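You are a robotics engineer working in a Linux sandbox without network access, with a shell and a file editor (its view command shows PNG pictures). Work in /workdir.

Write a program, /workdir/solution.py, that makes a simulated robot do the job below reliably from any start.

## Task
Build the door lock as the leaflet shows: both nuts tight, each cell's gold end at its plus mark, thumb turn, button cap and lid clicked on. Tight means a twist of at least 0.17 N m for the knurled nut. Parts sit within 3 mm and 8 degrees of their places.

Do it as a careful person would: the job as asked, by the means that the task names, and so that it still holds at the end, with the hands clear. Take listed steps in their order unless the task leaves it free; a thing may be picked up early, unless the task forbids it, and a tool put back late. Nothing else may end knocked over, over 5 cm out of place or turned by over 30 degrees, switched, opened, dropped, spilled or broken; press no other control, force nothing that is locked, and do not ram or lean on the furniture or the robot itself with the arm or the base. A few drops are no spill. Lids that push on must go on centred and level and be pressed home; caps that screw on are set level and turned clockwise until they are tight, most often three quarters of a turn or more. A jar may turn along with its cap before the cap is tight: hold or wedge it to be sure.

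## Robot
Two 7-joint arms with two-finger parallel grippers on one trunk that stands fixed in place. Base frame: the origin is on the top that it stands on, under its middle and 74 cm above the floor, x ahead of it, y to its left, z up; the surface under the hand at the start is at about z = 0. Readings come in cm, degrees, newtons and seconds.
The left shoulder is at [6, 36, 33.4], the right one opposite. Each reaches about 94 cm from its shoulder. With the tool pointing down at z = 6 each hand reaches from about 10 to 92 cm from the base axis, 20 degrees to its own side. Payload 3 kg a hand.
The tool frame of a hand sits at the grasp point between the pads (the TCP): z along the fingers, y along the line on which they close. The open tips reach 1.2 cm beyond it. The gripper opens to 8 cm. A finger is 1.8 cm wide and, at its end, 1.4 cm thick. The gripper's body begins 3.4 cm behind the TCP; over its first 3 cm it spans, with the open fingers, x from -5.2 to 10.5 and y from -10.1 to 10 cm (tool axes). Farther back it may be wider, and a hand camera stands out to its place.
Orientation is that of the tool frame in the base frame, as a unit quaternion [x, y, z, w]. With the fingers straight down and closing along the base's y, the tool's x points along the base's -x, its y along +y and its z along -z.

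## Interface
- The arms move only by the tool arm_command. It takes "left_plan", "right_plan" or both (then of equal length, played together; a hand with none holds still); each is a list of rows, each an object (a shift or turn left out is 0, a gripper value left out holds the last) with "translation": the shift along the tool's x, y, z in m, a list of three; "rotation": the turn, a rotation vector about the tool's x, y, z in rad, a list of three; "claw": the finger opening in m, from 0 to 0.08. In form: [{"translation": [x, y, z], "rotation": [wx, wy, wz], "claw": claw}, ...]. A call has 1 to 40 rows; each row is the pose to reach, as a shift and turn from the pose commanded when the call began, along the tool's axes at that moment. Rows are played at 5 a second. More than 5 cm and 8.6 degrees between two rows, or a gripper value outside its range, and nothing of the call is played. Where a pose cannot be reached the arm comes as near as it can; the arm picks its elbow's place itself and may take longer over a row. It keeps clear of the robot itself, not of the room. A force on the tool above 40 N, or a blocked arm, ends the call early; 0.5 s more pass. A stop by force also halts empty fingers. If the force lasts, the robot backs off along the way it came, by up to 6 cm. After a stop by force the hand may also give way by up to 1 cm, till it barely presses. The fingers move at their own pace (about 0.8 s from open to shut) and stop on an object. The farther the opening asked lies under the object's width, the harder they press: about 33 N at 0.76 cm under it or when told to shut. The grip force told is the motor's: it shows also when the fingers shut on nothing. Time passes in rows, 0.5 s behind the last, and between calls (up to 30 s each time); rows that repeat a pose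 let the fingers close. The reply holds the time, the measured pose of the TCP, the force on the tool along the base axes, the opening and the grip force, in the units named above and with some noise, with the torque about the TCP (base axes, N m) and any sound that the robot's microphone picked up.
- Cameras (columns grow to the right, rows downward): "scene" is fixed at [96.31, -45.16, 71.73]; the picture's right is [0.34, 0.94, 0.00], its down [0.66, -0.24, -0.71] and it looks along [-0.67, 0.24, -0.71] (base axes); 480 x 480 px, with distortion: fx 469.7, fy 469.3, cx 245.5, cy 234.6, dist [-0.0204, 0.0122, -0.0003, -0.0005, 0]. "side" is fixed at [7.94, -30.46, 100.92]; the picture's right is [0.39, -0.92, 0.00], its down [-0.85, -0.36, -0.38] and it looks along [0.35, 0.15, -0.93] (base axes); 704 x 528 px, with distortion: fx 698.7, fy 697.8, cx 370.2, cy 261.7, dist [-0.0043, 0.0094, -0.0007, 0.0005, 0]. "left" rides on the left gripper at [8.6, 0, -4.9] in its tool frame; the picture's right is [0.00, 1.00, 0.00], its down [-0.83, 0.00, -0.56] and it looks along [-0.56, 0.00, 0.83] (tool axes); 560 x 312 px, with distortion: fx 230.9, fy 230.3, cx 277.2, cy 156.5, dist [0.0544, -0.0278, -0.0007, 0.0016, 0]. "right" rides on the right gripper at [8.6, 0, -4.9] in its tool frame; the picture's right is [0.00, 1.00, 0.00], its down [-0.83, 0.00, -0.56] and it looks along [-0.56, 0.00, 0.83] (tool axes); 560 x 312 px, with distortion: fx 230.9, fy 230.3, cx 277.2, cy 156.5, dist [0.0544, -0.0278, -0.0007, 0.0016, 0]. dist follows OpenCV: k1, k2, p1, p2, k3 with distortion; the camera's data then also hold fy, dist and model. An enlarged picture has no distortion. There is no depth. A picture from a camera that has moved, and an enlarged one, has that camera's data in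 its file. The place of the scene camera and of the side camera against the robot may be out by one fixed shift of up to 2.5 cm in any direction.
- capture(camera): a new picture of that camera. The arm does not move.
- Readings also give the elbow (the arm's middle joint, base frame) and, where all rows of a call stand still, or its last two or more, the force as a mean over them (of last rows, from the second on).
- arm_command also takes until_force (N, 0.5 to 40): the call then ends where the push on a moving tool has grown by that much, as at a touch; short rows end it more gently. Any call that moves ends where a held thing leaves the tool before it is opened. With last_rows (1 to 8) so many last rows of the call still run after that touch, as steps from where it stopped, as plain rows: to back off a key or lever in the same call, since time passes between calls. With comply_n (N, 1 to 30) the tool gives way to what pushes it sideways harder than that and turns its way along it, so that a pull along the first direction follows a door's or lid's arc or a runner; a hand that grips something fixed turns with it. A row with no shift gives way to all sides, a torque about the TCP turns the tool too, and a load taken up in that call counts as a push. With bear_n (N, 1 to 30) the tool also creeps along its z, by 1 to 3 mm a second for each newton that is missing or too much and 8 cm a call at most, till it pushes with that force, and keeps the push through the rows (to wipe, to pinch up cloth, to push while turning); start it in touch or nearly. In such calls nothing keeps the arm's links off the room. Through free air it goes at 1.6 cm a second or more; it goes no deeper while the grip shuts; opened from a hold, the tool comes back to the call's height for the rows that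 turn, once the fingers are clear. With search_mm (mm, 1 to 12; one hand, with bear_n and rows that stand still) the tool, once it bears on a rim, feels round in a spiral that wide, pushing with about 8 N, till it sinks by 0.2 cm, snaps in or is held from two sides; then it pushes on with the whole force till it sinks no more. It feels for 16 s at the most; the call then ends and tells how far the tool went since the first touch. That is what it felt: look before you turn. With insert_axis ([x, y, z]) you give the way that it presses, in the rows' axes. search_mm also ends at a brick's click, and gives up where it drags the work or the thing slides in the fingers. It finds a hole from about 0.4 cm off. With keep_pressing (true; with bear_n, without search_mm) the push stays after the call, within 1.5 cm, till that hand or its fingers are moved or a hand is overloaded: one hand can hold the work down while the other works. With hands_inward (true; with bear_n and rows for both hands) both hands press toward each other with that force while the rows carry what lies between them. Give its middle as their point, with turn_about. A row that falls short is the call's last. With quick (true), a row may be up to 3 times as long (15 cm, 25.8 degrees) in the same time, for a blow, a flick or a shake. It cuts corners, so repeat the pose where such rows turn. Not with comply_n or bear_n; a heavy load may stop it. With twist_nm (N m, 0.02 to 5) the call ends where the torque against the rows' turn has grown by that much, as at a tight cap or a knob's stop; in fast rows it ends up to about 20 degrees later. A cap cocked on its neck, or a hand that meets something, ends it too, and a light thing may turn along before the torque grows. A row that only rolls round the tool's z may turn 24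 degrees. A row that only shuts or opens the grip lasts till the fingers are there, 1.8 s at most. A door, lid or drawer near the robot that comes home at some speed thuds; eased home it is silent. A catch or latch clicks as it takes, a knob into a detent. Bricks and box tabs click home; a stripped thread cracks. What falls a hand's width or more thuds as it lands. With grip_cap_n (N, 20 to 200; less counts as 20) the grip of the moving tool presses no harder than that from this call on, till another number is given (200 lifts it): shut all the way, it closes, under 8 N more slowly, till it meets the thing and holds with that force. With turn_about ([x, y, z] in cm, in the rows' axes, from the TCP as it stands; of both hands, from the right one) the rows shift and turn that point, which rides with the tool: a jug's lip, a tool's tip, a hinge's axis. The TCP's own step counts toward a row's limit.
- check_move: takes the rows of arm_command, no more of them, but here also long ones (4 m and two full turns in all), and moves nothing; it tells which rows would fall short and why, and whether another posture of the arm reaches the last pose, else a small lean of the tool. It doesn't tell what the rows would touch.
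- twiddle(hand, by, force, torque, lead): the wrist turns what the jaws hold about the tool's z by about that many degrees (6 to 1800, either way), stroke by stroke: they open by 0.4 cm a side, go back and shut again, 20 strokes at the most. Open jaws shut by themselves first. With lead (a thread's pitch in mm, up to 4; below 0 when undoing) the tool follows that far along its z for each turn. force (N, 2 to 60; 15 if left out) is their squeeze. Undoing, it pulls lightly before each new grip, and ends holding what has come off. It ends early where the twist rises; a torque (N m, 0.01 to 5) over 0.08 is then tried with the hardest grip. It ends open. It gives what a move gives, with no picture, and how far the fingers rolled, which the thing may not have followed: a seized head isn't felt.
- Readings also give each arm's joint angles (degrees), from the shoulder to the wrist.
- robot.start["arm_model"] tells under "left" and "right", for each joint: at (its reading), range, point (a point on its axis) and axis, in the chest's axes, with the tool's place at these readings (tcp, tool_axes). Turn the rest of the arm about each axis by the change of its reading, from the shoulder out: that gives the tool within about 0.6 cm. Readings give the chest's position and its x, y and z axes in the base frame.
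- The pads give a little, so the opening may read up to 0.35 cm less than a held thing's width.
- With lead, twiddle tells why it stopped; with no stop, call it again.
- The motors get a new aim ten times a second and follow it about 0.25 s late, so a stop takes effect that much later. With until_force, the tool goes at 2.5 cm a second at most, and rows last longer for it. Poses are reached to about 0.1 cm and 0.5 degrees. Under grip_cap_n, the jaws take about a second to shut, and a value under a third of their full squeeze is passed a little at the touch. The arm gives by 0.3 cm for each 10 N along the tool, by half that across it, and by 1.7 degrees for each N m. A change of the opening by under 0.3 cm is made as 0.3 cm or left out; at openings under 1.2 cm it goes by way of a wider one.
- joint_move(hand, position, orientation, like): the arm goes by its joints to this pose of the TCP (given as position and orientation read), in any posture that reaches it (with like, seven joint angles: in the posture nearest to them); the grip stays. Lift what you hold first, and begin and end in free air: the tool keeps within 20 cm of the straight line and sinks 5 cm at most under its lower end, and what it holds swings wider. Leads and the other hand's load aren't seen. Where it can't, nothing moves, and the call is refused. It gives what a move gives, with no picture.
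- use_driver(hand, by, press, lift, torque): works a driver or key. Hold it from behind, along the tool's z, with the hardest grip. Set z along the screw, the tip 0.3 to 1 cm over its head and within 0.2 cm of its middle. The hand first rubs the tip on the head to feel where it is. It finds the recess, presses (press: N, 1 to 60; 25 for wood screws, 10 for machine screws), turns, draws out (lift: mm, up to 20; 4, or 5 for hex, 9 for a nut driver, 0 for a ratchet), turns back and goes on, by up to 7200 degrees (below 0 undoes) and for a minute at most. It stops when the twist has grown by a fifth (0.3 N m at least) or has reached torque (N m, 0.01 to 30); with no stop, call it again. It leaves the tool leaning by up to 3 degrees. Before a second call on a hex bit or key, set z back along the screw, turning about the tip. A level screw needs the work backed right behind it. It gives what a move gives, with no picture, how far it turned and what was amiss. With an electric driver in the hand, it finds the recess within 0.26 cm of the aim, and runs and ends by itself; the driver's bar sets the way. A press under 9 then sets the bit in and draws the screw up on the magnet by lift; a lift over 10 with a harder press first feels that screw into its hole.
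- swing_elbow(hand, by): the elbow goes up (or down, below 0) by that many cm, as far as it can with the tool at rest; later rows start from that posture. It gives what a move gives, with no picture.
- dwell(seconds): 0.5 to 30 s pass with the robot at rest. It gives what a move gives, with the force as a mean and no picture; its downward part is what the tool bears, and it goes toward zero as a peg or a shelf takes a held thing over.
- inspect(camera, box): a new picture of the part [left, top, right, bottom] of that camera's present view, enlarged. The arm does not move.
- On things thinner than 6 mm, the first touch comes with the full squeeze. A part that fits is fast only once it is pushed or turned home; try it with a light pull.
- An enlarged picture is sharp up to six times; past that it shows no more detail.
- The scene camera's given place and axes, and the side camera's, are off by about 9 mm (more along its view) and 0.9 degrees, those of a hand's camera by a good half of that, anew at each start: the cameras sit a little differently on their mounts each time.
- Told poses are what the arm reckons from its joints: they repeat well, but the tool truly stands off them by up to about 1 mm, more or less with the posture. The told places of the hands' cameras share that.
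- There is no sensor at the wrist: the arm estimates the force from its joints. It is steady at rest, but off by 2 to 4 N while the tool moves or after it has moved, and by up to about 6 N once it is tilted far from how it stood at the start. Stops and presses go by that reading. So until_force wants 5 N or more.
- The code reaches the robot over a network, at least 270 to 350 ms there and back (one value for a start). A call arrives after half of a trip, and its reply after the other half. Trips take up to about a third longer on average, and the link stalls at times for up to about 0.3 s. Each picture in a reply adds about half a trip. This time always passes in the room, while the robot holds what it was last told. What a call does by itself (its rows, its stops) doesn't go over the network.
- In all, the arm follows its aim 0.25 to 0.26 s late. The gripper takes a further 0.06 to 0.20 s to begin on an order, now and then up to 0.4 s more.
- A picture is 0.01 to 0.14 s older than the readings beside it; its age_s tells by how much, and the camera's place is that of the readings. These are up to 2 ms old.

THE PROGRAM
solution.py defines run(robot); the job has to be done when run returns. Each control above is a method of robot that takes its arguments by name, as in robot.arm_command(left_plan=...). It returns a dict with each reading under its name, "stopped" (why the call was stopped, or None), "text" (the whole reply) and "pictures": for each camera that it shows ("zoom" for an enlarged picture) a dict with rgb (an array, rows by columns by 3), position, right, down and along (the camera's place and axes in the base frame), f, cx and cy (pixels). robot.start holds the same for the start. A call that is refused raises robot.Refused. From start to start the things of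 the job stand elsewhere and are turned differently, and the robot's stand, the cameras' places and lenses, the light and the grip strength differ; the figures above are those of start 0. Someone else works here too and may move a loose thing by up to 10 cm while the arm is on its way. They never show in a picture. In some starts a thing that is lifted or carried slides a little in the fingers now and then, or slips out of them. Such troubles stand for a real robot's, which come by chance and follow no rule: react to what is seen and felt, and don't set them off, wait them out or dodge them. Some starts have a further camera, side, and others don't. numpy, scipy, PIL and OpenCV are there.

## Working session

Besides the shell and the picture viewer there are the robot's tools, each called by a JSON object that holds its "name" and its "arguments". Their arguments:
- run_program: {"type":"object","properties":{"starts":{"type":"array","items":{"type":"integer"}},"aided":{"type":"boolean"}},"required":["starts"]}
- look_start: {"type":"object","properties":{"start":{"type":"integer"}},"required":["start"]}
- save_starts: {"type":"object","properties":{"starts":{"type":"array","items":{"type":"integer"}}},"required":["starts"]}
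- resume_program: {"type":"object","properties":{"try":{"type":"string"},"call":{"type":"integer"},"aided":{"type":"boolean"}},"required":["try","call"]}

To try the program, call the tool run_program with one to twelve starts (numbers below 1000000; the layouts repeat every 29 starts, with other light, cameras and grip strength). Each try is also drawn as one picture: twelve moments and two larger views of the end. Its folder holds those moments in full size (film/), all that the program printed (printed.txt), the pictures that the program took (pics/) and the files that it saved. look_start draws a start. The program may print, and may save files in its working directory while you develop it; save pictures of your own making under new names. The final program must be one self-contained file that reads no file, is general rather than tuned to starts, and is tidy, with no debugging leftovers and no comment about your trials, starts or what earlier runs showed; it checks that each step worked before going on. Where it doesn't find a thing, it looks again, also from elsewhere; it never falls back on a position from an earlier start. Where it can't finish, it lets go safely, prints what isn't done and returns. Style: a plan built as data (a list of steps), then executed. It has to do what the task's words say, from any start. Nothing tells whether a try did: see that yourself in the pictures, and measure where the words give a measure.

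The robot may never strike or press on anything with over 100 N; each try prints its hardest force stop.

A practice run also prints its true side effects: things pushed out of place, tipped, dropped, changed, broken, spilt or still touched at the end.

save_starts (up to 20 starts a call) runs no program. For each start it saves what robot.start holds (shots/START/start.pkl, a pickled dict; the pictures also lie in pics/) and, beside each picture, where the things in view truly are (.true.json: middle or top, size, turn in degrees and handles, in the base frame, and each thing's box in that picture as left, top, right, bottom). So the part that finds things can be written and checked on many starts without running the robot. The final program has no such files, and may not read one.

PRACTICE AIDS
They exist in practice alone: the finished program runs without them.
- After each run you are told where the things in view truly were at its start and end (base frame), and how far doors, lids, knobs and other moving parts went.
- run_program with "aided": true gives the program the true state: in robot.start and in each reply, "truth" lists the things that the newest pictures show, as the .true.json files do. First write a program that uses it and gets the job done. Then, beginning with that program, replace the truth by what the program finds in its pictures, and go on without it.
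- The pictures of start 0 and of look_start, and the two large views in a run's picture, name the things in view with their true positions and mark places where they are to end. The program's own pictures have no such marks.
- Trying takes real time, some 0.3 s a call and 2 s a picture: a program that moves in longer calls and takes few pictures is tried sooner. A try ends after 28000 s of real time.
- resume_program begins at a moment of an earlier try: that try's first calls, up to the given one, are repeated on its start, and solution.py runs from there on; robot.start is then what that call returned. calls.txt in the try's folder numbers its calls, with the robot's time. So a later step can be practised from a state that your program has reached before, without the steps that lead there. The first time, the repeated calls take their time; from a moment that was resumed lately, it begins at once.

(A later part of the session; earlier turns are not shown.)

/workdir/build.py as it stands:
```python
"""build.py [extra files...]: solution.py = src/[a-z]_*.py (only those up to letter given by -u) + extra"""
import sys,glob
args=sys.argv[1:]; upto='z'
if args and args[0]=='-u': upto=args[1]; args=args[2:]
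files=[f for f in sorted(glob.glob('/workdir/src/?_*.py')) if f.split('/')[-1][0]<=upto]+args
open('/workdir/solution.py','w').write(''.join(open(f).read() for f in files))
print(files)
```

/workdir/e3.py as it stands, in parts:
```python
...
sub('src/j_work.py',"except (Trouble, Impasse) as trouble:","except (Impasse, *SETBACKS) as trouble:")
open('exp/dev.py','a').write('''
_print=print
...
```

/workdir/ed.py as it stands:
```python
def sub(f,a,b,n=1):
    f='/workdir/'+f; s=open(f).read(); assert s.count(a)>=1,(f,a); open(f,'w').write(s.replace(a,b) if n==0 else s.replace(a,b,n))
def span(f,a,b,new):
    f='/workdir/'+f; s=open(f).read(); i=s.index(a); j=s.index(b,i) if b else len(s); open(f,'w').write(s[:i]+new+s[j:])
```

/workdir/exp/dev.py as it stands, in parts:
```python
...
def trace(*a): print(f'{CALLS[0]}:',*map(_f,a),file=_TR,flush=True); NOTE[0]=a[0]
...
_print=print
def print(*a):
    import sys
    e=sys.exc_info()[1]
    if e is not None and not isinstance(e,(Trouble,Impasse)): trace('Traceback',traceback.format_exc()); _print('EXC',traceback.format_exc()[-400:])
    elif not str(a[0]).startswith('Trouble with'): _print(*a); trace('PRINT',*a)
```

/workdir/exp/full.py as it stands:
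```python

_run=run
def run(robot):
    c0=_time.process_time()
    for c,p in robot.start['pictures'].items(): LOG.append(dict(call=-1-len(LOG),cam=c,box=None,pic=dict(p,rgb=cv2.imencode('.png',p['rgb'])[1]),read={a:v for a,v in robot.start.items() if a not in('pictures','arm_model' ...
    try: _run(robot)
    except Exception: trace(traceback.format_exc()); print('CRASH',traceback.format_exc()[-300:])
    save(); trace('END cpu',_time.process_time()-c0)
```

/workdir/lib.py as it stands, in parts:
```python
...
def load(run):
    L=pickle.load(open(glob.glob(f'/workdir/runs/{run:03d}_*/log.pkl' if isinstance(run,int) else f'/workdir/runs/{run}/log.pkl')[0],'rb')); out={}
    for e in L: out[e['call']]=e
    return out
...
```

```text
truly, at the end (base frame, cm): dead bolt middle [48.4, -23.6, 0.7], turned 45.0 degrees; round buzzer middle [55.6, -27.8, 0.7], turned 11.0 degrees; worm motor middle [25.9, -23.2, 0.9], turned -46.0 degrees; large gear middle [20.7, -2.1, 0.8], turned 133.0 degrees; small gear middle [5.4, -19.4, 0.8], turned -69.0 degrees; circuit board middle [13.0, -1.8, 0.8], turned -129.0 degrees; lock cover middle [67.4, -32.0, 2.3], turned 41.0 degrees; teal cell middle [27.3, 9.4, 0.7], turned -167.0 degrees; teal cell middle [33.0, 2.9, 1.2], turned -52.0 degrees; teal cell middle [39.5, 6.5, 0.7], turned 15.0 degrees; teal cell middle [37.8, -3.1, 1.2], turned -52.0 degrees; knurled nut middle [43.8, -37.8, 0.7], turned 28.0 degrees; knurled nut middle [48.5, -32.1, 0.7], turned -82.0 degrees; thumb turn middle [60.8, -13.4, 1.1], turned 122.0 degrees; red button cap middle [50.9, -26.6, 0.6], turned -36.0 degrees; battery lid middle [47.1, -7.2, 1.6], turned 35.0 degrees
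Traceback (most recent call last):
  File "solution.py", line 2606, in run
    try: _run(robot)
         ~~~~^^^^^^^
  File "solution.py", line 2534, in run
    steps = leaflet_steps(builder.survey())
                          ~~~~~~~~~~~~~~^^
  File "solution.py", line 2005, in survey
    leaflet = self.find_base()
  File "solution.py", line 2023, in find_base
    trace('base', [round(g[0], 2) for g in guesses])
    ~~~~~^^^^^^^^^^^^^^^^^^^^^^^^^^^^^^^^^^^^^^^^^^^
  File "solution.py", line 2551, in trace
    def trace(*a): print(f'{CALLS[0]}:',*map(_f,a),file=_TR,flush=True); NOTE[0]=a[0]
                   ~~~~~^^^^^^^^^^^^^^^^^^^^^^^^^^^^^^^^^^^^^^^^^^^^^^^
TypeError: print() got an unexpected keyword argument 'file'

During handling of the above exception, another exception occurred:

Traceback (most recent call last):
  File "solution.py", line 2607, in run
    except Exception: trace(traceback.format_exc()); print('CRASH',traceback.format_exc()[-300:])
                      ~~~~~^^^^^^^^^^^^^^^^^^^^^^^^
  File "solution.py", line 2551, in trace
    def trace(*a): print(f'{CALLS[0]}:',*map(_f,a),file=_TR,flush=True); NOTE[0]=a[0]
                   ~~~~~^^^^^^^^^^^^^^^^^^^^^^^^^^^^^^^^^^^^^^^^^^^^^^^
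TypeError: print() got an unexpected keyword argument 'file'

start 44: the program crashed; ended at 0 s after 0 calls; force stops 0; side effects: none; picture: runs/038_start44/film.png
truly, at the start (base frame, cm): dead bolt middle [23.3, -25.7, 0.7], turned -38.0 degrees; round buzzer middle [57.9, -21.5, 0.7], turned -158.0 degrees; worm motor middle [19.6, 2.7, 0.9], turned -68.0 degrees; large gear middle [5.7, 12.7, 0.8], turned 160.0 degrees; small gear middle [11.5, -24.6, 0.8], turned 108.0 degrees; circuit board middle [15.8, -15.6, 0.8], turned 58.0 degrees; lock cover middle [75.5, -20.4, 2.3], turned 20.0 degrees; teal cell middle [17.3, 11.0, 0.7], turned 14.0 degrees; teal cell middle [26.1, 10.2, 0.7], turned -8.0 degrees; teal cell middle [37.3, 7.7, 0.7], turned 172.0 degrees; teal cell middle [40.6, 4.2, 0.7], turned -36.0 degrees; knurled nut middle [47.6, -38.3, 0.7], turned 65.0 degrees; knurled nut middle [58.5, -46.3, 0.7], turned 125.0 degrees; thumb turn middle [49.7, -17.5, 1.1], turned 98.0 degrees; red button cap middle [57.8, -11.5, 0.6], turned 138.0 degrees; battery lid middle [45.4, -8.0, 1.6], turned -33.0 degrees
truly, at the end (base frame, cm): dead bolt middle [23.3, -25.7, 0.7], turned -38.0 degrees; round buzzer middle [57.9, -21.5, 0.7], turned -158.0 degrees; worm motor middle [19.6, 2.7, 0.9], turned -68.0 degrees; large gear middle [5.7, 12.7, 0.8], turned 160.0 degrees; small gear middle [11.5, -24.6, 0.8], turned 108.0 degrees; circuit board middle [15.8, -15.6, 0.8], turned 58.0 degrees; lock cover middle [75.5, -20.4, 2.3], turned 20.0 degrees; teal cell middle [17.3, 11.0, 0.7], turned 14.0 degrees; teal cell middle [26.1, 10.2, 0.7], turned -8.0 degrees; teal cell middle [37.3, 7.7, 0.7], turned 172.0 degrees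; teal cell middle [40.6, 4.2, 0.7], turned -36.0 degrees; knurled nut middle [47.6, -38.3, 0.7], turned 65.0 degrees; knurled nut middle [58.5, -46.3, 0.7], turned 125.0 degrees; thumb turn middle [49.7, -17.5, 1.1], turned 98.0 degrees; red button cap middle [57.8, -11.5, 0.6], turned 138.0 degrees; battery lid middle [45.4, -8.0, 1.6], turned -33.0 degrees
Traceback (most recent call last):
  File "solution.py", line 2606, in run
    try: _run(robot)
         ~~~~^^^^^^^
  File "solution.py", line 2534, in run
    steps = leaflet_steps(builder.survey())
                          ~~~~~~~~~~~~~~^^
  File "solution.py", line 2005, in survey
    leaflet = self.find_base()
  File "solution.py", line 2023, in find_base
    trace('base', [round(g[0], 2) for g in guesses])
    ~~~~~^^^^^^^^^^^^^^^^^^^^^^^^^^^^^^^^^^^^^^^^^^^
  File "solution.py", line 2551, in trace
    def trace(*a): print(f'{CALLS[0]}:',*map(_f,a),file=_TR,flush=True); NOTE[0]=a[0]
                   ~~~~~^^^^^^^^^^^^^^^^^^^^^^^^^^^^^^^^^^^^^^^^^^^^^^^
TypeError: print() got an unexpected keyword argument 'file'

During handling of the above exception, another exception occurred:

Traceback (most recent call last):
  File "solution.py", line 2607, in run
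    except Exception: trace(traceback.format_exc()); print('CRASH',traceback.format_exc()[-300:])
                      ~~~~~^^^^^^^^^^^^^^^^^^^^^^^^
  File "solution.py", line 2551, in trace
    def trace(*a): print(f'{CALLS[0]}:',*map(_f,a),file=_TR,flush=True); NOTE[0]=a[0]
                   ~~~~~^^^^^^^^^^^^^^^^^^^^^^^^^^^^^^^^^^^^^^^^^^^^^^^
TypeError: print() got an unexpected keyword argument 'file'

start 45: the program crashed; ended at 0 s after 0 calls; force stops 0; side effects: none; picture: runs/038_start45/film.png
truly, at the start (base frame, cm): dead bolt middle [22.6, 16.9, 0.7], turned 93.0 degrees; round buzzer middle [44.2, 15.8, 0.7], turned -15.0 degrees; worm motor middle [40.3, 51.1, 0.9], turned -20.0 degrees; large gear middle [65.4, 33.0, 0.8], turned -76.0 degrees; small gear middle [54.9, 35.7, 0.8], turned -67.0 degrees; circuit board middle [67.2, 48.2, 0.8], turned -146.0 degrees; lock cover middle [15.9, -6.6, 2.3], turned 40.0 degrees; teal cell middle [68.4, 24.6, 0.7], turned 173.0 degrees; teal cell middle [61.6, 17.7, 0.7], turned 13.0 degrees; teal cell middle [57.2, 15.7, 0.7], turned 37.0 degrees; teal cell middle [51.7, 20.4, 1.2], turned -126.0 degrees; knurled nut middle [23.8, 7.6, 0.7], turned -59.0 degrees; knurled nut middle [32.5, 5.9, 0.7], turned -121.0 degrees; thumb turn middle [40.6, -3.6, 1.1], turned 59.0 degrees; red button cap middle [44.0, 2.5, 0.6], turned 13.0 degrees; battery lid middle [50.8, 9.3, 1.6], turned -42.0 degrees
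truly, at the end (base frame, cm): dead bolt middle [22.6, 16.9, 0.7], turned 93.0 degrees; round buzzer middle [44.2, 15.8, 0.7], turned -15.0 degrees; worm motor middle [40.3, 51.1, 0.9], turned -20.0 degrees; large gear middle [65.4, 33.0, 0.8], turned -76.0 degrees; small gear middle [54.9, 35.7, 0.8], turned -67.0 degrees; circuit board middle [67.2, 48.2, 0.8], turned -146.0 degrees; lock cover middle [15.9, -6.6, 2.3], turned 40.0 degrees; teal cell middle [68.4, 24.6, 0.7], turned 173.0 degrees; teal cell middle [61.6, 17.7, 0.7], turned 13.0 degrees; teal cell middle [57.2, 15.7, 0.7], turned 37.0 degrees; teal cell middle [51.7, 20.4, 1.2], turned -126.0 degrees; knurled nut middle [23.8, 7.6, 0.7], turned -59.0 degrees; knurled nut middle [32.5, 5.9, 0.7], turned -121.0 degrees; thumb turn middle [40.6, -3.6, 1.1], turned 59.0 degrees; red button cap middle [44.0, 2.5, 0.6], turned 13.0 degrees; battery lid middle [50.8, 9.3, 1.6], turned -42.0 degrees
Traceback (most recent call last):
  File "solution.py", line 2606, in run
    try: _run(robot)
         ~~~~^^^^^^^
  File "solution.py", line 2534, in run
    steps = leaflet_steps(builder.survey())
                          ~~~~~~~~~~~~~~^^
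  File "solution.py", line 2005, in survey
    leaflet = self.find_base()
  File "solution.py", line 2023, in find_base
    trace('base', [round(g[0], 2) for g in guesses])
    ~~~~~^^^^^^^^^^^^^^^^^^^^^^^^^^^^^^^^^^^^^^^^^^^
  File "solution.py", line 2551, in trace
    def trace(*a): print(f'{CALLS[0]}:',*map(_f,a),file=_TR,flush=True); NOTE[0]=a[0]
                   ~~~~~^^^^^^^^^^^^^^^^^^^^^^^^^^^^^^^^^^^^^^^^^^^^^^^
TypeError: print() got an unexpected keyword argument 'file'

During handling of the above exception, another exception occurred:

Traceback (most recent call last):
  File "solution.py", line 2607, in run
    except Exception: trace(traceback.format_exc()); print('CRASH',traceback.format_exc()[-300:])
                      ~~~~~^^^^^^^^^^^^^^^^^^^^^^^^
  File "solution.py", line 2551, in trace
    def trace(*a): print(f'{CALLS[0]}:',*map(_f,a),file=_TR,flush=True); NOTE[0]=a[0]
                   ~~~~~^^^^^^^^^^^^^^^^^^^^^^^^^^^^^^^^^^^^^^^^^^^^^^^
TypeError: print() got an unexpected keyword argument 'file'

start 46: the program crashed; ended at 0 s after 0 calls; force stops 0; side effects: none; picture: runs/038_start46/film.png
truly, at the start (base frame, cm): dead bolt middle [41.2, -40.4, 0.7], turned 159.0 degrees; round buzzer middle [19.2, -26.5, 0.7], turned -151.0 degrees; worm motor middle [15.9, -2.1, 0.9], turned 68.0 degrees; large gear middle [26.6, -26.2, 0.8], turned 112.0 degrees; small gear middle [20.0, -22.1, 0.8], turned -66.0 degrees; circuit board middle [10.1, -12.1, 0.8], turned -106.0 degrees; lock cover middle [64.6, -30.8, 2.3], turned 41.0 degrees; teal cell middle [23.9, -2.4, 0.7], turned 156.0 degrees; teal cell middle [27.3, 12.8, 0.7], turned 14.0 degrees; teal cell middle [34.1, -5.2, 0.7], turned -132.0 degrees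; teal cell middle [39.4, 4.4, 0.7], turned -160.0 degrees; knurled nut middle [49.2, -44.4, 0.7], turned 59.0 degrees; knurled nut middle [50.9, -39.1, 0.7], turned 162.0 degrees; thumb turn middle [54.2, -17.1, 1.1], turned -23.0 degrees; red button cap middle [43.7, -16.7, 0.6], turned 37.0 degrees; battery lid middle [46.0, -6.6, 1.6], turned -47.0 degrees
truly, at the end (base frame, cm): dead bolt middle [41.2, -40.4, 0.7], turned 159.0 degrees; round buzzer middle [19.2, -26.5, 0.7], turned -151.0 degrees; worm motor middle [15.9, -2.1, 0.9], turned 68.0 degrees; large gear middle [26.6, -26.2, 0.8], turned 112.0 degrees; small gear middle [20.0, -22.1, 0.8], turned -66.0 degrees; circuit board middle [10.1, -12.1, 0.8], turned -106.0 degrees; lock cover middle [64.6, -30.8, 2.3], turned 41.0 degrees; teal cell middle [23.9, -2.4, 0.7], turned 156.0 degrees; teal cell middle [27.3, 12.8, 0.7], turned 14.0 degrees; teal cell middle [34.1, -5.2, 0.7], turned -132.0 degrees; teal cell middle [39.4, 4.4, 0.7], turned -160.0 degrees; knurled nut middle [49.2, -44.4, 0.7], turned 59.0 degrees; knurled nut middle [50.9, -39.1, 0.7], turned 162.0 degrees; thumb turn middle [54.2, -17.1, 1.1], turned -23.0 degrees; red button cap middle [43.7, -16.7, 0.6], turned 37.0 degrees; battery lid middle [46.0, -6.6, 1.6], turned -47.0 degrees
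Traceback (most recent call last):
  File "solution.py", line 2606, in run
    try: _run(robot)
         ~~~~^^^^^^^
  File "solution.py", line 2534, in run
    steps = leaflet_steps(builder.survey())
                          ~~~~~~~~~~~~~~^^
  File "solution.py", line 2005, in survey
    leaflet = self.find_base()
  File "solution.py", line 2023, in find_base
    trace('base', [round(g[0], 2) for g in guesses])
    ~~~~~^^^^^^^^^^^^^^^^^^^^^^^^^^^^^^^^^^^^^^^^^^^
  File "solution.py", line 2551, in trace
    def trace(*a): print(f'{CALLS[0]}:',*map(_f,a),file=_TR,flush=True); NOTE[0]=a[0]
                   ~~~~~^^^^^^^^^^^^^^^^^^^^^^^^^^^^^^^^^^^^^^^^^^^^^^^
TypeError: print() got an unexpected keyword argument 'file'

During handling of the above exception, another exception occurred:

Traceback (most recent call last):
  File "solution.py", line 2607, in run
    except Exception: trace(traceback.format_exc()); print('CRASH',traceback.format_exc()[-300:])
                      ~~~~~^^^^^^^^^^^^^^^^^^^^^^^^
  File "solution.py", line 2551, in trace
    def trace(*a): print(f'{CALLS[0]}:',*map(_f,a),file=_TR,flush=True); NOTE[0]=a[0]
                   ~~~~~^^^^^^^^^^^^^^^^^^^^^^^^^^^^^^^^^^^^^^^^^^^^^^^
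TypeError: print() got an unexpected keyword argument 'file'

start 47: the program crashed; ended at 0 s after 0 calls; force stops 0; side effects: none; picture: runs/038_start47/film.png
truly, at the start (base frame, cm): dead bolt middle [29.7, 38.1, 0.7], turned 179.0 degrees; round buzzer middle [33.0, 11.9, 0.7], turned -72.0 degrees; worm motor middle [81.1, 37.3, 0.9], turned -48.0 degrees; large gear middle [46.4, 44.9, 0.8], turned -80.0 degrees; small gear middle [46.6, 19.5, 0.8], turned 14.0 degrees; circuit board middle [69.8, 39.0, 0.8], turned -56.0 degrees; lock cover middle [25.5, -3.1, 2.3], turned 113.0 degrees; teal cell middle [70.1, 26.6, 0.7], turned 25.0 degrees; teal cell middle [57.9, 34.3, 0.7], turned -166.0 degrees; teal cell middle [56.9, 22.3, 1.2], turned -135.0 degrees; teal cell middle [54.3, 19.6, 1.2], turned -135.0 degrees; knurled nut middle [20.1, 10.5, 0.7], turned 176.0 degrees; knurled nut middle [28.4, 14.6, 0.7], turned 153.0 degrees; thumb turn middle [34.7, 7.2, 1.1], turned -47.0 degrees; red button cap middle [40.2, 7.9, 0.6], turned -109.0 degrees; battery lid middle [49.5, 11.8, 1.6], turned -121.0 degrees
truly, at the end (base frame, cm): dead bolt middle [29.7, 38.1, 0.7], turned 179.0 degrees; round buzzer middle [33.0, 11.9, 0.7], turned -72.0 degrees; worm motor middle [81.1, 37.3, 0.9], turned -48.0 degrees; large gear middle [46.4, 44.9, 0.8], turned -80.0 degrees; small gear middle [46.6, 19.5, 0.8], turned 14.0 degrees; circuit board middle [69.8, 39.0, 0.8], turned -56.0 degrees; lock cover middle [25.5, -3.1, 2.3], turned 113.0 degrees; teal cell middle [70.1, 26.6, 0.7], turned 25.0 degrees; teal cell middle [57.9, 34.3, 0.7], turned -166.0 degrees; teal cell middle [56.9, 22.3, 1.2], turned -135.0 degrees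; teal cell middle [54.3, 19.6, 1.2], turned -135.0 degrees; knurled nut middle [20.1, 10.5, 0.7], turned 176.0 degrees; knurled nut middle [28.4, 14.6, 0.7], turned 153.0 degrees; thumb turn middle [34.7, 7.2, 1.1], turned -47.0 degrees; red button cap middle [40.2, 7.9, 0.6], turned -109.0 degrees; battery lid middle [49.5, 11.8, 1.6], turned -121.0 degrees
Traceback (most recent call last):
  File "solution.py", line 2606, in run
    try: _run(robot)
         ~~~~^^^^^^^
  File "solution.py", line 2534, in run
    steps = leaflet_steps(builder.survey())
                          ~~~~~~~~~~~~~~^^
  File "solution.py", line 2005, in survey
    leaflet = self.find_base()
  File "solution.py", line 2023, in find_base
    trace('base', [round(g[0], 2) for g in guesses])
    ~~~~~^^^^^^^^^^^^^^^^^^^^^^^^^^^^^^^^^^^^^^^^^^^
  File "solution.py", line 2551, in trace
    def trace(*a): print(f'{CALLS[0]}:',*map(_f,a),file=_TR,flush=True); NOTE[0]=a[0]
                   ~~~~~^^^^^^^^^^^^^^^^^^^^^^^^^^^^^^^^^^^^^^^^^^^^^^^
TypeError: print() got an unexpected keyword argument 'file'

During handling of the above exception, another exception occurred:

Traceback (most recent call last):
  File "solution.py", line 2607, in run
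    except Exception: trace(traceback.format_exc()); print('CRASH',traceback.format_exc()[-300:])
                      ~~~~~^^^^^^^^^^^^^^^^^^^^^^^^
  File "solution.py", line 2551, in trace
    def trace(*a): print(f'{CALLS[0]}:',*map(_f,a),file=_TR,flush=True); NOTE[0]=a[0]
                   ~~~~~^^^^^^^^^^^^^^^^^^^^^^^^^^^^^^^^^^^^^^^^^^^^^^^
TypeError: print() got an unexpected keyword argument 'file'

start 48: the program crashed; ended at 0 s after 0 calls; force stops 0; side effects: none; picture: runs/038_start48/film.png
truly, at the start (base frame, cm): dead bolt middle [60.4, -17.7, 0.7], turned -33.0 degrees; round buzzer middle [56.1, -10.6, 0.7], turned 27.0 degrees; worm motor middle [10.5, 3.6, 0.9], turned 26.0 degrees; large gear middle [20.4, -20.1, 0.8], turned -82.0 degrees; small gear middle [33.0, 8.4, 0.8], turned 113.0 degrees; circuit board middle [13.9, 12.7, 0.8], turned 104.0 degrees; lock cover middle [70.6, -32.3, 2.3], turned -91.0 degrees; teal cell middle [30.8, 14.6, 0.7], turned -114.0 degrees; teal cell middle [18.2, 6.5, 0.7], turned 131.0 degrees; teal cell middle [29.7, 0.6, 1.2], turned -50.0 degrees; teal cell middle [32.1, -2.3, 1.2], turned -50.0 degrees; knurled nut middle [50.8, -35.5, 0.7], turned 23.0 degrees; knurled nut middle [47.7, -40.4, 0.7], turned 167.0 degrees; thumb turn middle [47.7, -21.8, 1.1], turned -148.0 degrees; red button cap middle [44.4, -26.6, 0.6], turned 51.0 degrees; battery lid middle [46.2, -6.2, 1.6], turned 16.0 degrees
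truly, at the end (base frame, cm): dead bolt middle [60.4, -17.7, 0.7], turned -33.0 degrees; round buzzer middle [56.1, -10.6, 0.7], turned 27.0 degrees; worm motor middle [10.5, 3.6, 0.9], turned 26.0 degrees; large gear middle [20.4, -20.1, 0.8], turned -82.0 degrees; small gear middle [33.0, 8.4, 0.8], turned 113.0 degrees; circuit board middle [13.9, 12.7, 0.8], turned 104.0 degrees; lock cover middle [70.6, -32.3, 2.3], turned -91.0 degrees; teal cell middle [30.8, 14.6, 0.7], turned -114.0 degrees; teal cell middle [18.2, 6.5, 0.7], turned 131.0 degrees; teal cell middle [29.7, 0.6, 1.2], turned -50.0 degrees; teal cell middle [32.1, -2.3, 1.2], turned -50.0 degrees; knurled nut middle [50.8, -35.5, 0.7], turned 23.0 degrees; knurled nut middle [47.7, -40.4, 0.7], turned 167.0 degrees; thumb turn middle [47.7, -21.8, 1.1], turned -148.0 degrees; red button cap middle [44.4, -26.6, 0.6], turned 51.0 degrees; battery lid middle [46.2, -6.2, 1.6], turned 16.0 degrees
Traceback (most recent call last):
  File "solution.py", line 2606, in run
    try: _run(robot)
         ~~~~^^^^^^^
  File "solution.py", line 2534, in run
    steps = leaflet_steps(builder.survey())
                          ~~~~~~~~~~~~~~^^
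  File "solution.py", line 2005, in survey
    leaflet = self.find_base()
  File "solution.py", line 2023, in find_base
    trace('base', [round(g[0], 2) for g in guesses])
    ~~~~~^^^^^^^^^^^^^^^^^^^^^^^^^^^^^^^^^^^^^^^^^^^
  File "solution.py", line 2551, in trace
    def trace(*a): print(f'{CALLS[0]}:',*map(_f,a),file=_TR,flush=True); NOTE[0]=a[0]
                   ~~~~~^^^^^^^^^^^^^^^^^^^^^^^^^^^^^^^^^^^^^^^^^^^^^^^
TypeError: print() got an unexpected keyword argument 'file'

During handling of the above exception, another exception occurred:

Traceback (most recent call last):
  File "solution.py", line 2607, in run
    except Exception: trace(traceback.format_exc()); print('CRASH',traceback.format_exc()[-300:])
                      ~~~~~^^^^^^^^^^^^^^^^^^^^^^^^
  File "solution.py", line 2551, in trace
    def trace(*a): print(f'{CALLS[0]}:',*map(_f,a),file=_TR,flush=True); NOTE[0]=a[0]
                   ~~~~~^^^^^^^^^^^^^^^^^^^^^^^^^^^^^^^^^^^^^^^^^^^^^^^
TypeError: print() got an unexpected keyword argument 'file'

start 49: the program crashed; ended at 0 s after 0 calls; force stops 0; side effects: none; picture: runs/038_start49/film.png
truly, at the start (base frame, cm): dead bolt middle [23.2, -23.8, 0.7], turned 21.0 degrees; round buzzer middle [51.7, -21.9, 0.7], turned 42.0 degrees; worm motor middle [13.2, 21.5, 0.9], turned 119.0 degrees; large gear middle [48.4, -18.0, 0.8], turned 163.0 degrees; small gear middle [34.9, -8.0, 0.8], turned -180.0 degrees; circuit board middle [11.9, -1.1, 0.8], turned 72.0 degrees; lock cover middle [67.2, -25.1, 2.3], turned -86.0 degrees; teal cell middle [20.5, 5.9, 0.7], turned 176.0 degrees; teal cell middle [25.7, 11.2, 0.7], turned 123.0 degrees; teal cell middle [30.8, -2.3, 0.7], turned -174.0 degrees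; teal cell middle [42.5, 0.8, 0.7], turned -54.0 degrees; knurled nut middle [51.3, -26.8, 0.7], turned -114.0 degrees; knurled nut middle [42.3, -49.8, 0.7], turned -122.0 degrees; thumb turn middle [53.6, -14.4, 1.1], turned -156.0 degrees; red button cap middle [42.7, -32.0, 0.6], turned -153.0 degrees; battery lid middle [45.5, -6.4, 1.6], turned -48.0 degrees
truly, at the end (base frame, cm): dead bolt middle [23.2, -23.8, 0.7], turned 21.0 degrees; round buzzer middle [51.7, -21.9, 0.7], turned 42.0 degrees; worm motor middle [13.2, 21.5, 0.9], turned 119.0 degrees; large gear middle [48.4, -18.0, 0.8], turned 163.0 degrees; small gear middle [34.9, -8.0, 0.8], turned -180.0 degrees; circuit board middle [11.9, -1.1, 0.8], turned 72.0 degrees; lock cover middle [67.2, -25.1, 2.3], turned -86.0 degrees; teal cell middle [20.5, 5.9, 0.7], turned 176.0 degrees; teal cell middle [25.7, 11.2, 0.7], turned 123.0 degrees; teal cell middle [30.8, -2.3, 0.7], turned -174.0 degrees; teal cell middle [42.5, 0.8, 0.7], turned -54.0 degrees; knurled nut middle [51.3, -26.8, 0.7], turned -114.0 degrees; knurled nut middle [42.3, -49.8, 0.7], turned -122.0 degrees; thumb turn middle [53.6, -14.4, 1.1], turned -156.0 degrees; red button cap middle [42.7, -32.0, 0.6], turned -153.0 degrees; battery lid middle [45.5, -6.4, 1.6], turned -48.0 degrees
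Traceback (most recent call last):
  File "solution.py", line 2606, in run
    try: _run(robot)
         ~~~~^^^^^^^
  File "solution.py", line 2534, in run
    steps = leaflet_steps(builder.survey())
                          ~~~~~~~~~~~~~~^^
  File "solution.py", line 2005, in survey
    leaflet = self.find_base()
  File "solution.py", line 2023, in find_base
    trace('base', [round(g[0], 2) for g in guesses])
    ~~~~~^^^^^^^^^^^^^^^^^^^^^^^^^^^^^^^^^^^^^^^^^^^
  File "solution.py", line 2551, in trace
    def trace(*a): print(f'{CALLS[0]}:',*map(_f,a),file=_TR,flush=True); NOTE[0]=a[0]
                   ~~~~~^^^^^^^^^^^^^^^^^^^^^^^^^^^^^^^^^^^^^^^^^^^^^^^
TypeError: print() got an unexpected keyword argument 'file'

During handling of the above exception, another exception occurred:

Traceback (most recent call last):
  File "solution.py", line 2607, in run
    except Exception: trace(traceback.format_exc()); print('CRASH',traceback.format_exc()[-300:])
                      ~~~~~^^^^^^^^^^^^^^^^^^^^^^^^
  File "solution.py", line 2551, in trace
    def trace(*a): print(f'{CALLS[0]}:',*map(_f,a),file=_TR,flush=True); NOTE[0]=a[0]
                   ~~~~~^^^^^^^^^^^^^^^^^^^^^^^^^^^^^^^^^^^^^^^^^^^^^^^
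TypeError: print() got an unexpected keyword argument 'file'

start 50: the program crashed; ended at 0 s after 0 calls; force stops 0; side effects: none; picture: runs/038_start50/film.png
truly, at the start (base frame, cm): dead bolt middle [40.7, -46.2, 0.7], turned 145.0 degrees; round buzzer middle [44.8, -15.3, 0.7], turned 19.0 degrees; worm motor middle [9.5, -13.0, 0.9], turned 154.0 degrees; large gear middle [18.6, -7.0, 0.8], turned 86.0 degrees; small gear middle [17.8, 17.8, 0.8], turned -172.0 degrees; circuit board middle [24.2, 12.5, 0.8], turned 30.0 degrees; lock cover middle [77.4, -20.3, 2.3], turned -147.0 degrees; teal cell middle [18.1, 4.7, 0.7], turned 13.0 degrees; teal cell middle [24.1, 0.6, 0.7], turned -136.0 degrees; teal cell middle [42.3, -1.4, 0.7], turned -41.0 degrees; teal cell middle [34.9, -7.1, 0.7], turned -134.0 degrees; knurled nut middle [38.4, -36.9, 0.7], turned -157.0 degrees; knurled nut middle [44.2, -34.5, 0.7], turned -25.0 degrees; thumb turn middle [53.4, -22.3, 1.1], turned 63.0 degrees; red button cap middle [42.9, -29.2, 0.6], turned -138.0 degrees; battery lid middle [48.7, -6.0, 1.6], turned 126.0 degrees
truly, at the end (base frame, cm): dead bolt middle [40.7, -46.2, 0.7], turned 145.0 degrees; round buzzer middle [44.8, -15.3, 0.7], turned 19.0 degrees; worm motor middle [9.5, -13.0, 0.9], turned 154.0 degrees; large gear middle [18.6, -7.0, 0.8], turned 86.0 degrees; small gear middle [17.8, 17.8, 0.8], turned -172.0 degrees; circuit board middle [24.2, 12.5, 0.8], turned 30.0 degrees; lock cover middle [77.4, -20.3, 2.3], turned -147.0 degrees; teal cell middle [18.1, 4.7, 0.7], turned 13.0 degrees; teal cell middle [24.1, 0.6, 0.7], turned -136.0 degrees; teal cell middle [42.3, -1.4, 0.7], turned -41.0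 degrees; teal cell middle [34.9, -7.1, 0.7], turned -134.0 degrees; knurled nut middle [38.4, -36.9, 0.7], turned -157.0 degrees; knurled nut middle [44.2, -34.5, 0.7], turned -25.0 degrees; thumb turn middle [53.4, -22.3, 1.1], turned 63.0 degrees; red button cap middle [42.9, -29.2, 0.6], turned -138.0 degrees; battery lid middle [48.7, -6.0, 1.6], turned 126.0 degrees
Traceback (most recent call last):
  File "solution.py", line 2606, in run
    try: _run(robot)
         ~~~~^^^^^^^
  File "solution.py", line 2534, in run
    steps = leaflet_steps(builder.survey())
                          ~~~~~~~~~~~~~~^^
  File "solution.py", line 2005, in survey
    leaflet = self.find_base()
  File "solution.py", line 2023, in find_base
    trace('base', [round(g[0], 2) for g in guesses])
    ~~~~~^^^^^^^^^^^^^^^^^^^^^^^^^^^^^^^^^^^^^^^^^^^
  File "solution.py", line 2551, in trace
    def trace(*a): print(f'{CALLS[0]}:',*map(_f,a),file=_TR,flush=True); NOTE[0]=a[0]
                   ~~~~~^^^^^^^^^^^^^^^^^^^^^^^^^^^^^^^^^^^^^^^^^^^^^^^
TypeError: print() got an unexpected keyword argument 'file'

During handling of the above exception, another exception occurred:

Traceback (most recent call last):
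  File "solution.py", line 2607, in run
    except Exception: trace(traceback.format_exc()); print('CRASH',traceback.format_exc()[-300:])
                      ~~~~~^^^^^^^^^^^^^^^^^^^^^^^^
  File "solution.py", line 2551, in trace
    def trace(*a): print(f'{CALLS[0]}:',*map(_f,a),file=_TR,flush=True); NOTE[0]=a[0]
                   ~~~~~^^^^^^^^^^^^^^^^^^^^^^^^^^^^^^^^^^^^^^^^^^^^^^^
TypeError: print() got an unexpected keyword argument 'file'

start 51: the program crashed; ended at 0 s after 0 calls; force stops 0; side effects: none; picture: runs/038_start51/film.png
truly, at the start (base frame, cm): dead bolt middle [4.7, -24.1, 0.7], turned -167.0 degrees; round buzzer middle [44.3, -38.3, 0.7], turned 130.0 degrees; worm motor middle [33.2, 17.1, 0.9], turned -162.0 degrees; large gear middle [16.3, -25.2, 0.8], turned 17.0 degrees; small gear middle [41.5, 16.1, 0.8], turned 8.0 degrees; circuit board middle [28.6, 3.5, 0.8], turned -10.0 degrees; lock cover middle [35.1, -55.0, 2.3], turned -94.0 degrees; teal cell middle [39.8, -2.0, 1.2], turned -93.0 degrees; teal cell middle [46.5, -5.6, 0.7], turned 11.0 degrees; teal cell middle [39.4, -9.6, 1.2], turned -93.0 degrees; teal cell middle [46.3, -12.7, 0.7], turned 9.0 degrees; knurled nut middle [36.4, -36.1, 0.7], turned -73.0 degrees; knurled nut middle [13.0, -57.7, 0.7], turned -46.0 degrees; thumb turn middle [42.4, -44.0, 1.1], turned 168.0 degrees; red button cap middle [39.6, -30.5, 0.6], turned 0.0 degrees; battery lid middle [43.5, -22.9, 1.6], turned -108.0 degrees
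truly, at the end (base frame, cm): dead bolt middle [4.7, -24.1, 0.7], turned -167.0 degrees; round buzzer middle [44.3, -38.3, 0.7], turned 130.0 degrees; worm motor middle [33.2, 17.1, 0.9], turned -162.0 degrees; large gear middle [16.3, -25.2, 0.8], turned 17.0 degrees; small gear middle [41.5, 16.1, 0.8], turned 8.0 degrees; circuit board middle [28.6, 3.5, 0.8], turned -10.0 degrees; lock cover middle [35.1, -55.0, 2.3], turned -94.0 degrees; teal cell middle [39.8, -2.0, 1.2], turned -93.0 degrees; teal cell middle [46.5, -5.6, 0.7], turned 11.0 degrees; teal cell middle [39.4, -9.6, 1.2], turned -93.0 degrees; teal cell middle [46.3, -12.7, 0.7], turned 9.0 degrees; knurled nut middle [36.4, -36.1, 0.7], turned -73.0 degrees; knurled nut middle [13.0, -57.7, 0.7], turned -46.0 degrees; thumb turn middle [42.4, -44.0, 1.1], turned 168.0 degrees; red button cap middle [39.6, -30.5, 0.6], turned 0.0 degrees; battery lid middle [43.5, -22.9, 1.6], turned -108.0 degrees
Traceback (most recent call last):
  File "solution.py", line 2606, in run
    try: _run(robot)
         ~~~~^^^^^^^
  File "solution.py", line 2534, in run
    steps = leaflet_steps(builder.survey())
                          ~~~~~~~~~~~~~~^^
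  File "solution.py", line 2005, in survey
    leaflet = self.find_base()
  File "solution.py", line 2023, in find_base
    trace('base', [round(g[0], 2) for g in guesses])
    ~~~~~^^^^^^^^^^^^^^^^^^^^^^^^^^^^^^^^^^^^^^^^^^^
  File "solution.py", line 2551, in trace
    def trace(*a): print(f'{CALLS[0]}:',*map(_f,a),file=_TR,flush=True); NOTE[0]=a[0]
                   ~~~~~^^^^^^^^^^^^^^^^^^^^^^^^^^^^^^^^^^^^^^^^^^^^^^^
TypeError: print() got an unexpected keyword argument 'file'

During handling of the above exception, another exception occurred:

Traceback (most recent call last):
  File "solution.py", line 2607, in run
    except Exception: trace(traceback.format_exc()); print('CRASH',traceback.format_exc()[-300:])
                      ~~~~~^^^^^^^^^^^^^^^^^^^^^^^^
  File "solution.py", line 2551, in trace
    def trace(*a): print(f'{CALLS[0]}:',*map(_f,a),file=_TR,flush=True); NOTE[0]=a[0]
                   ~~~~~^^^^^^^^^^^^^^^^^^^^^^^^^^^^^^^^^^^^^^^^^^^^^^^
TypeError: print() got an unexpected keyword argument 'file'
```

```bash
cd /workdir; python - <<'E'
from ed import *
sub('exp/dev.py',"def trace(*a): print(f'{CALLS[0]}:'","def trace(*a): _print(f'{CALLS[0]}:'")
E
cat > smoke.py <<'E'
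"""runs solution.py offline against a stub robot till its first calls"""
import pickle,runpy,os,tempfile,sys
class Stop(BaseException): pass
class R:
    class Refused(Exception): pass
    start=pickle.load(open('/workdir/shots/3/start.pkl','rb'))
    def __getattr__(s,n):
        def f(**k): sys.stdout.write(f'first call {n}\n'); sys.stdout.flush(); os._exit(0)
        return f
os.chdir(tempfile.mkdtemp()); runpy.run_path('/workdir/solution.py')['run'](R())
E
python build.py exp/dev.py exp/full.py >/dev/null; python smoke.py
```

```text
first call joint_move
```

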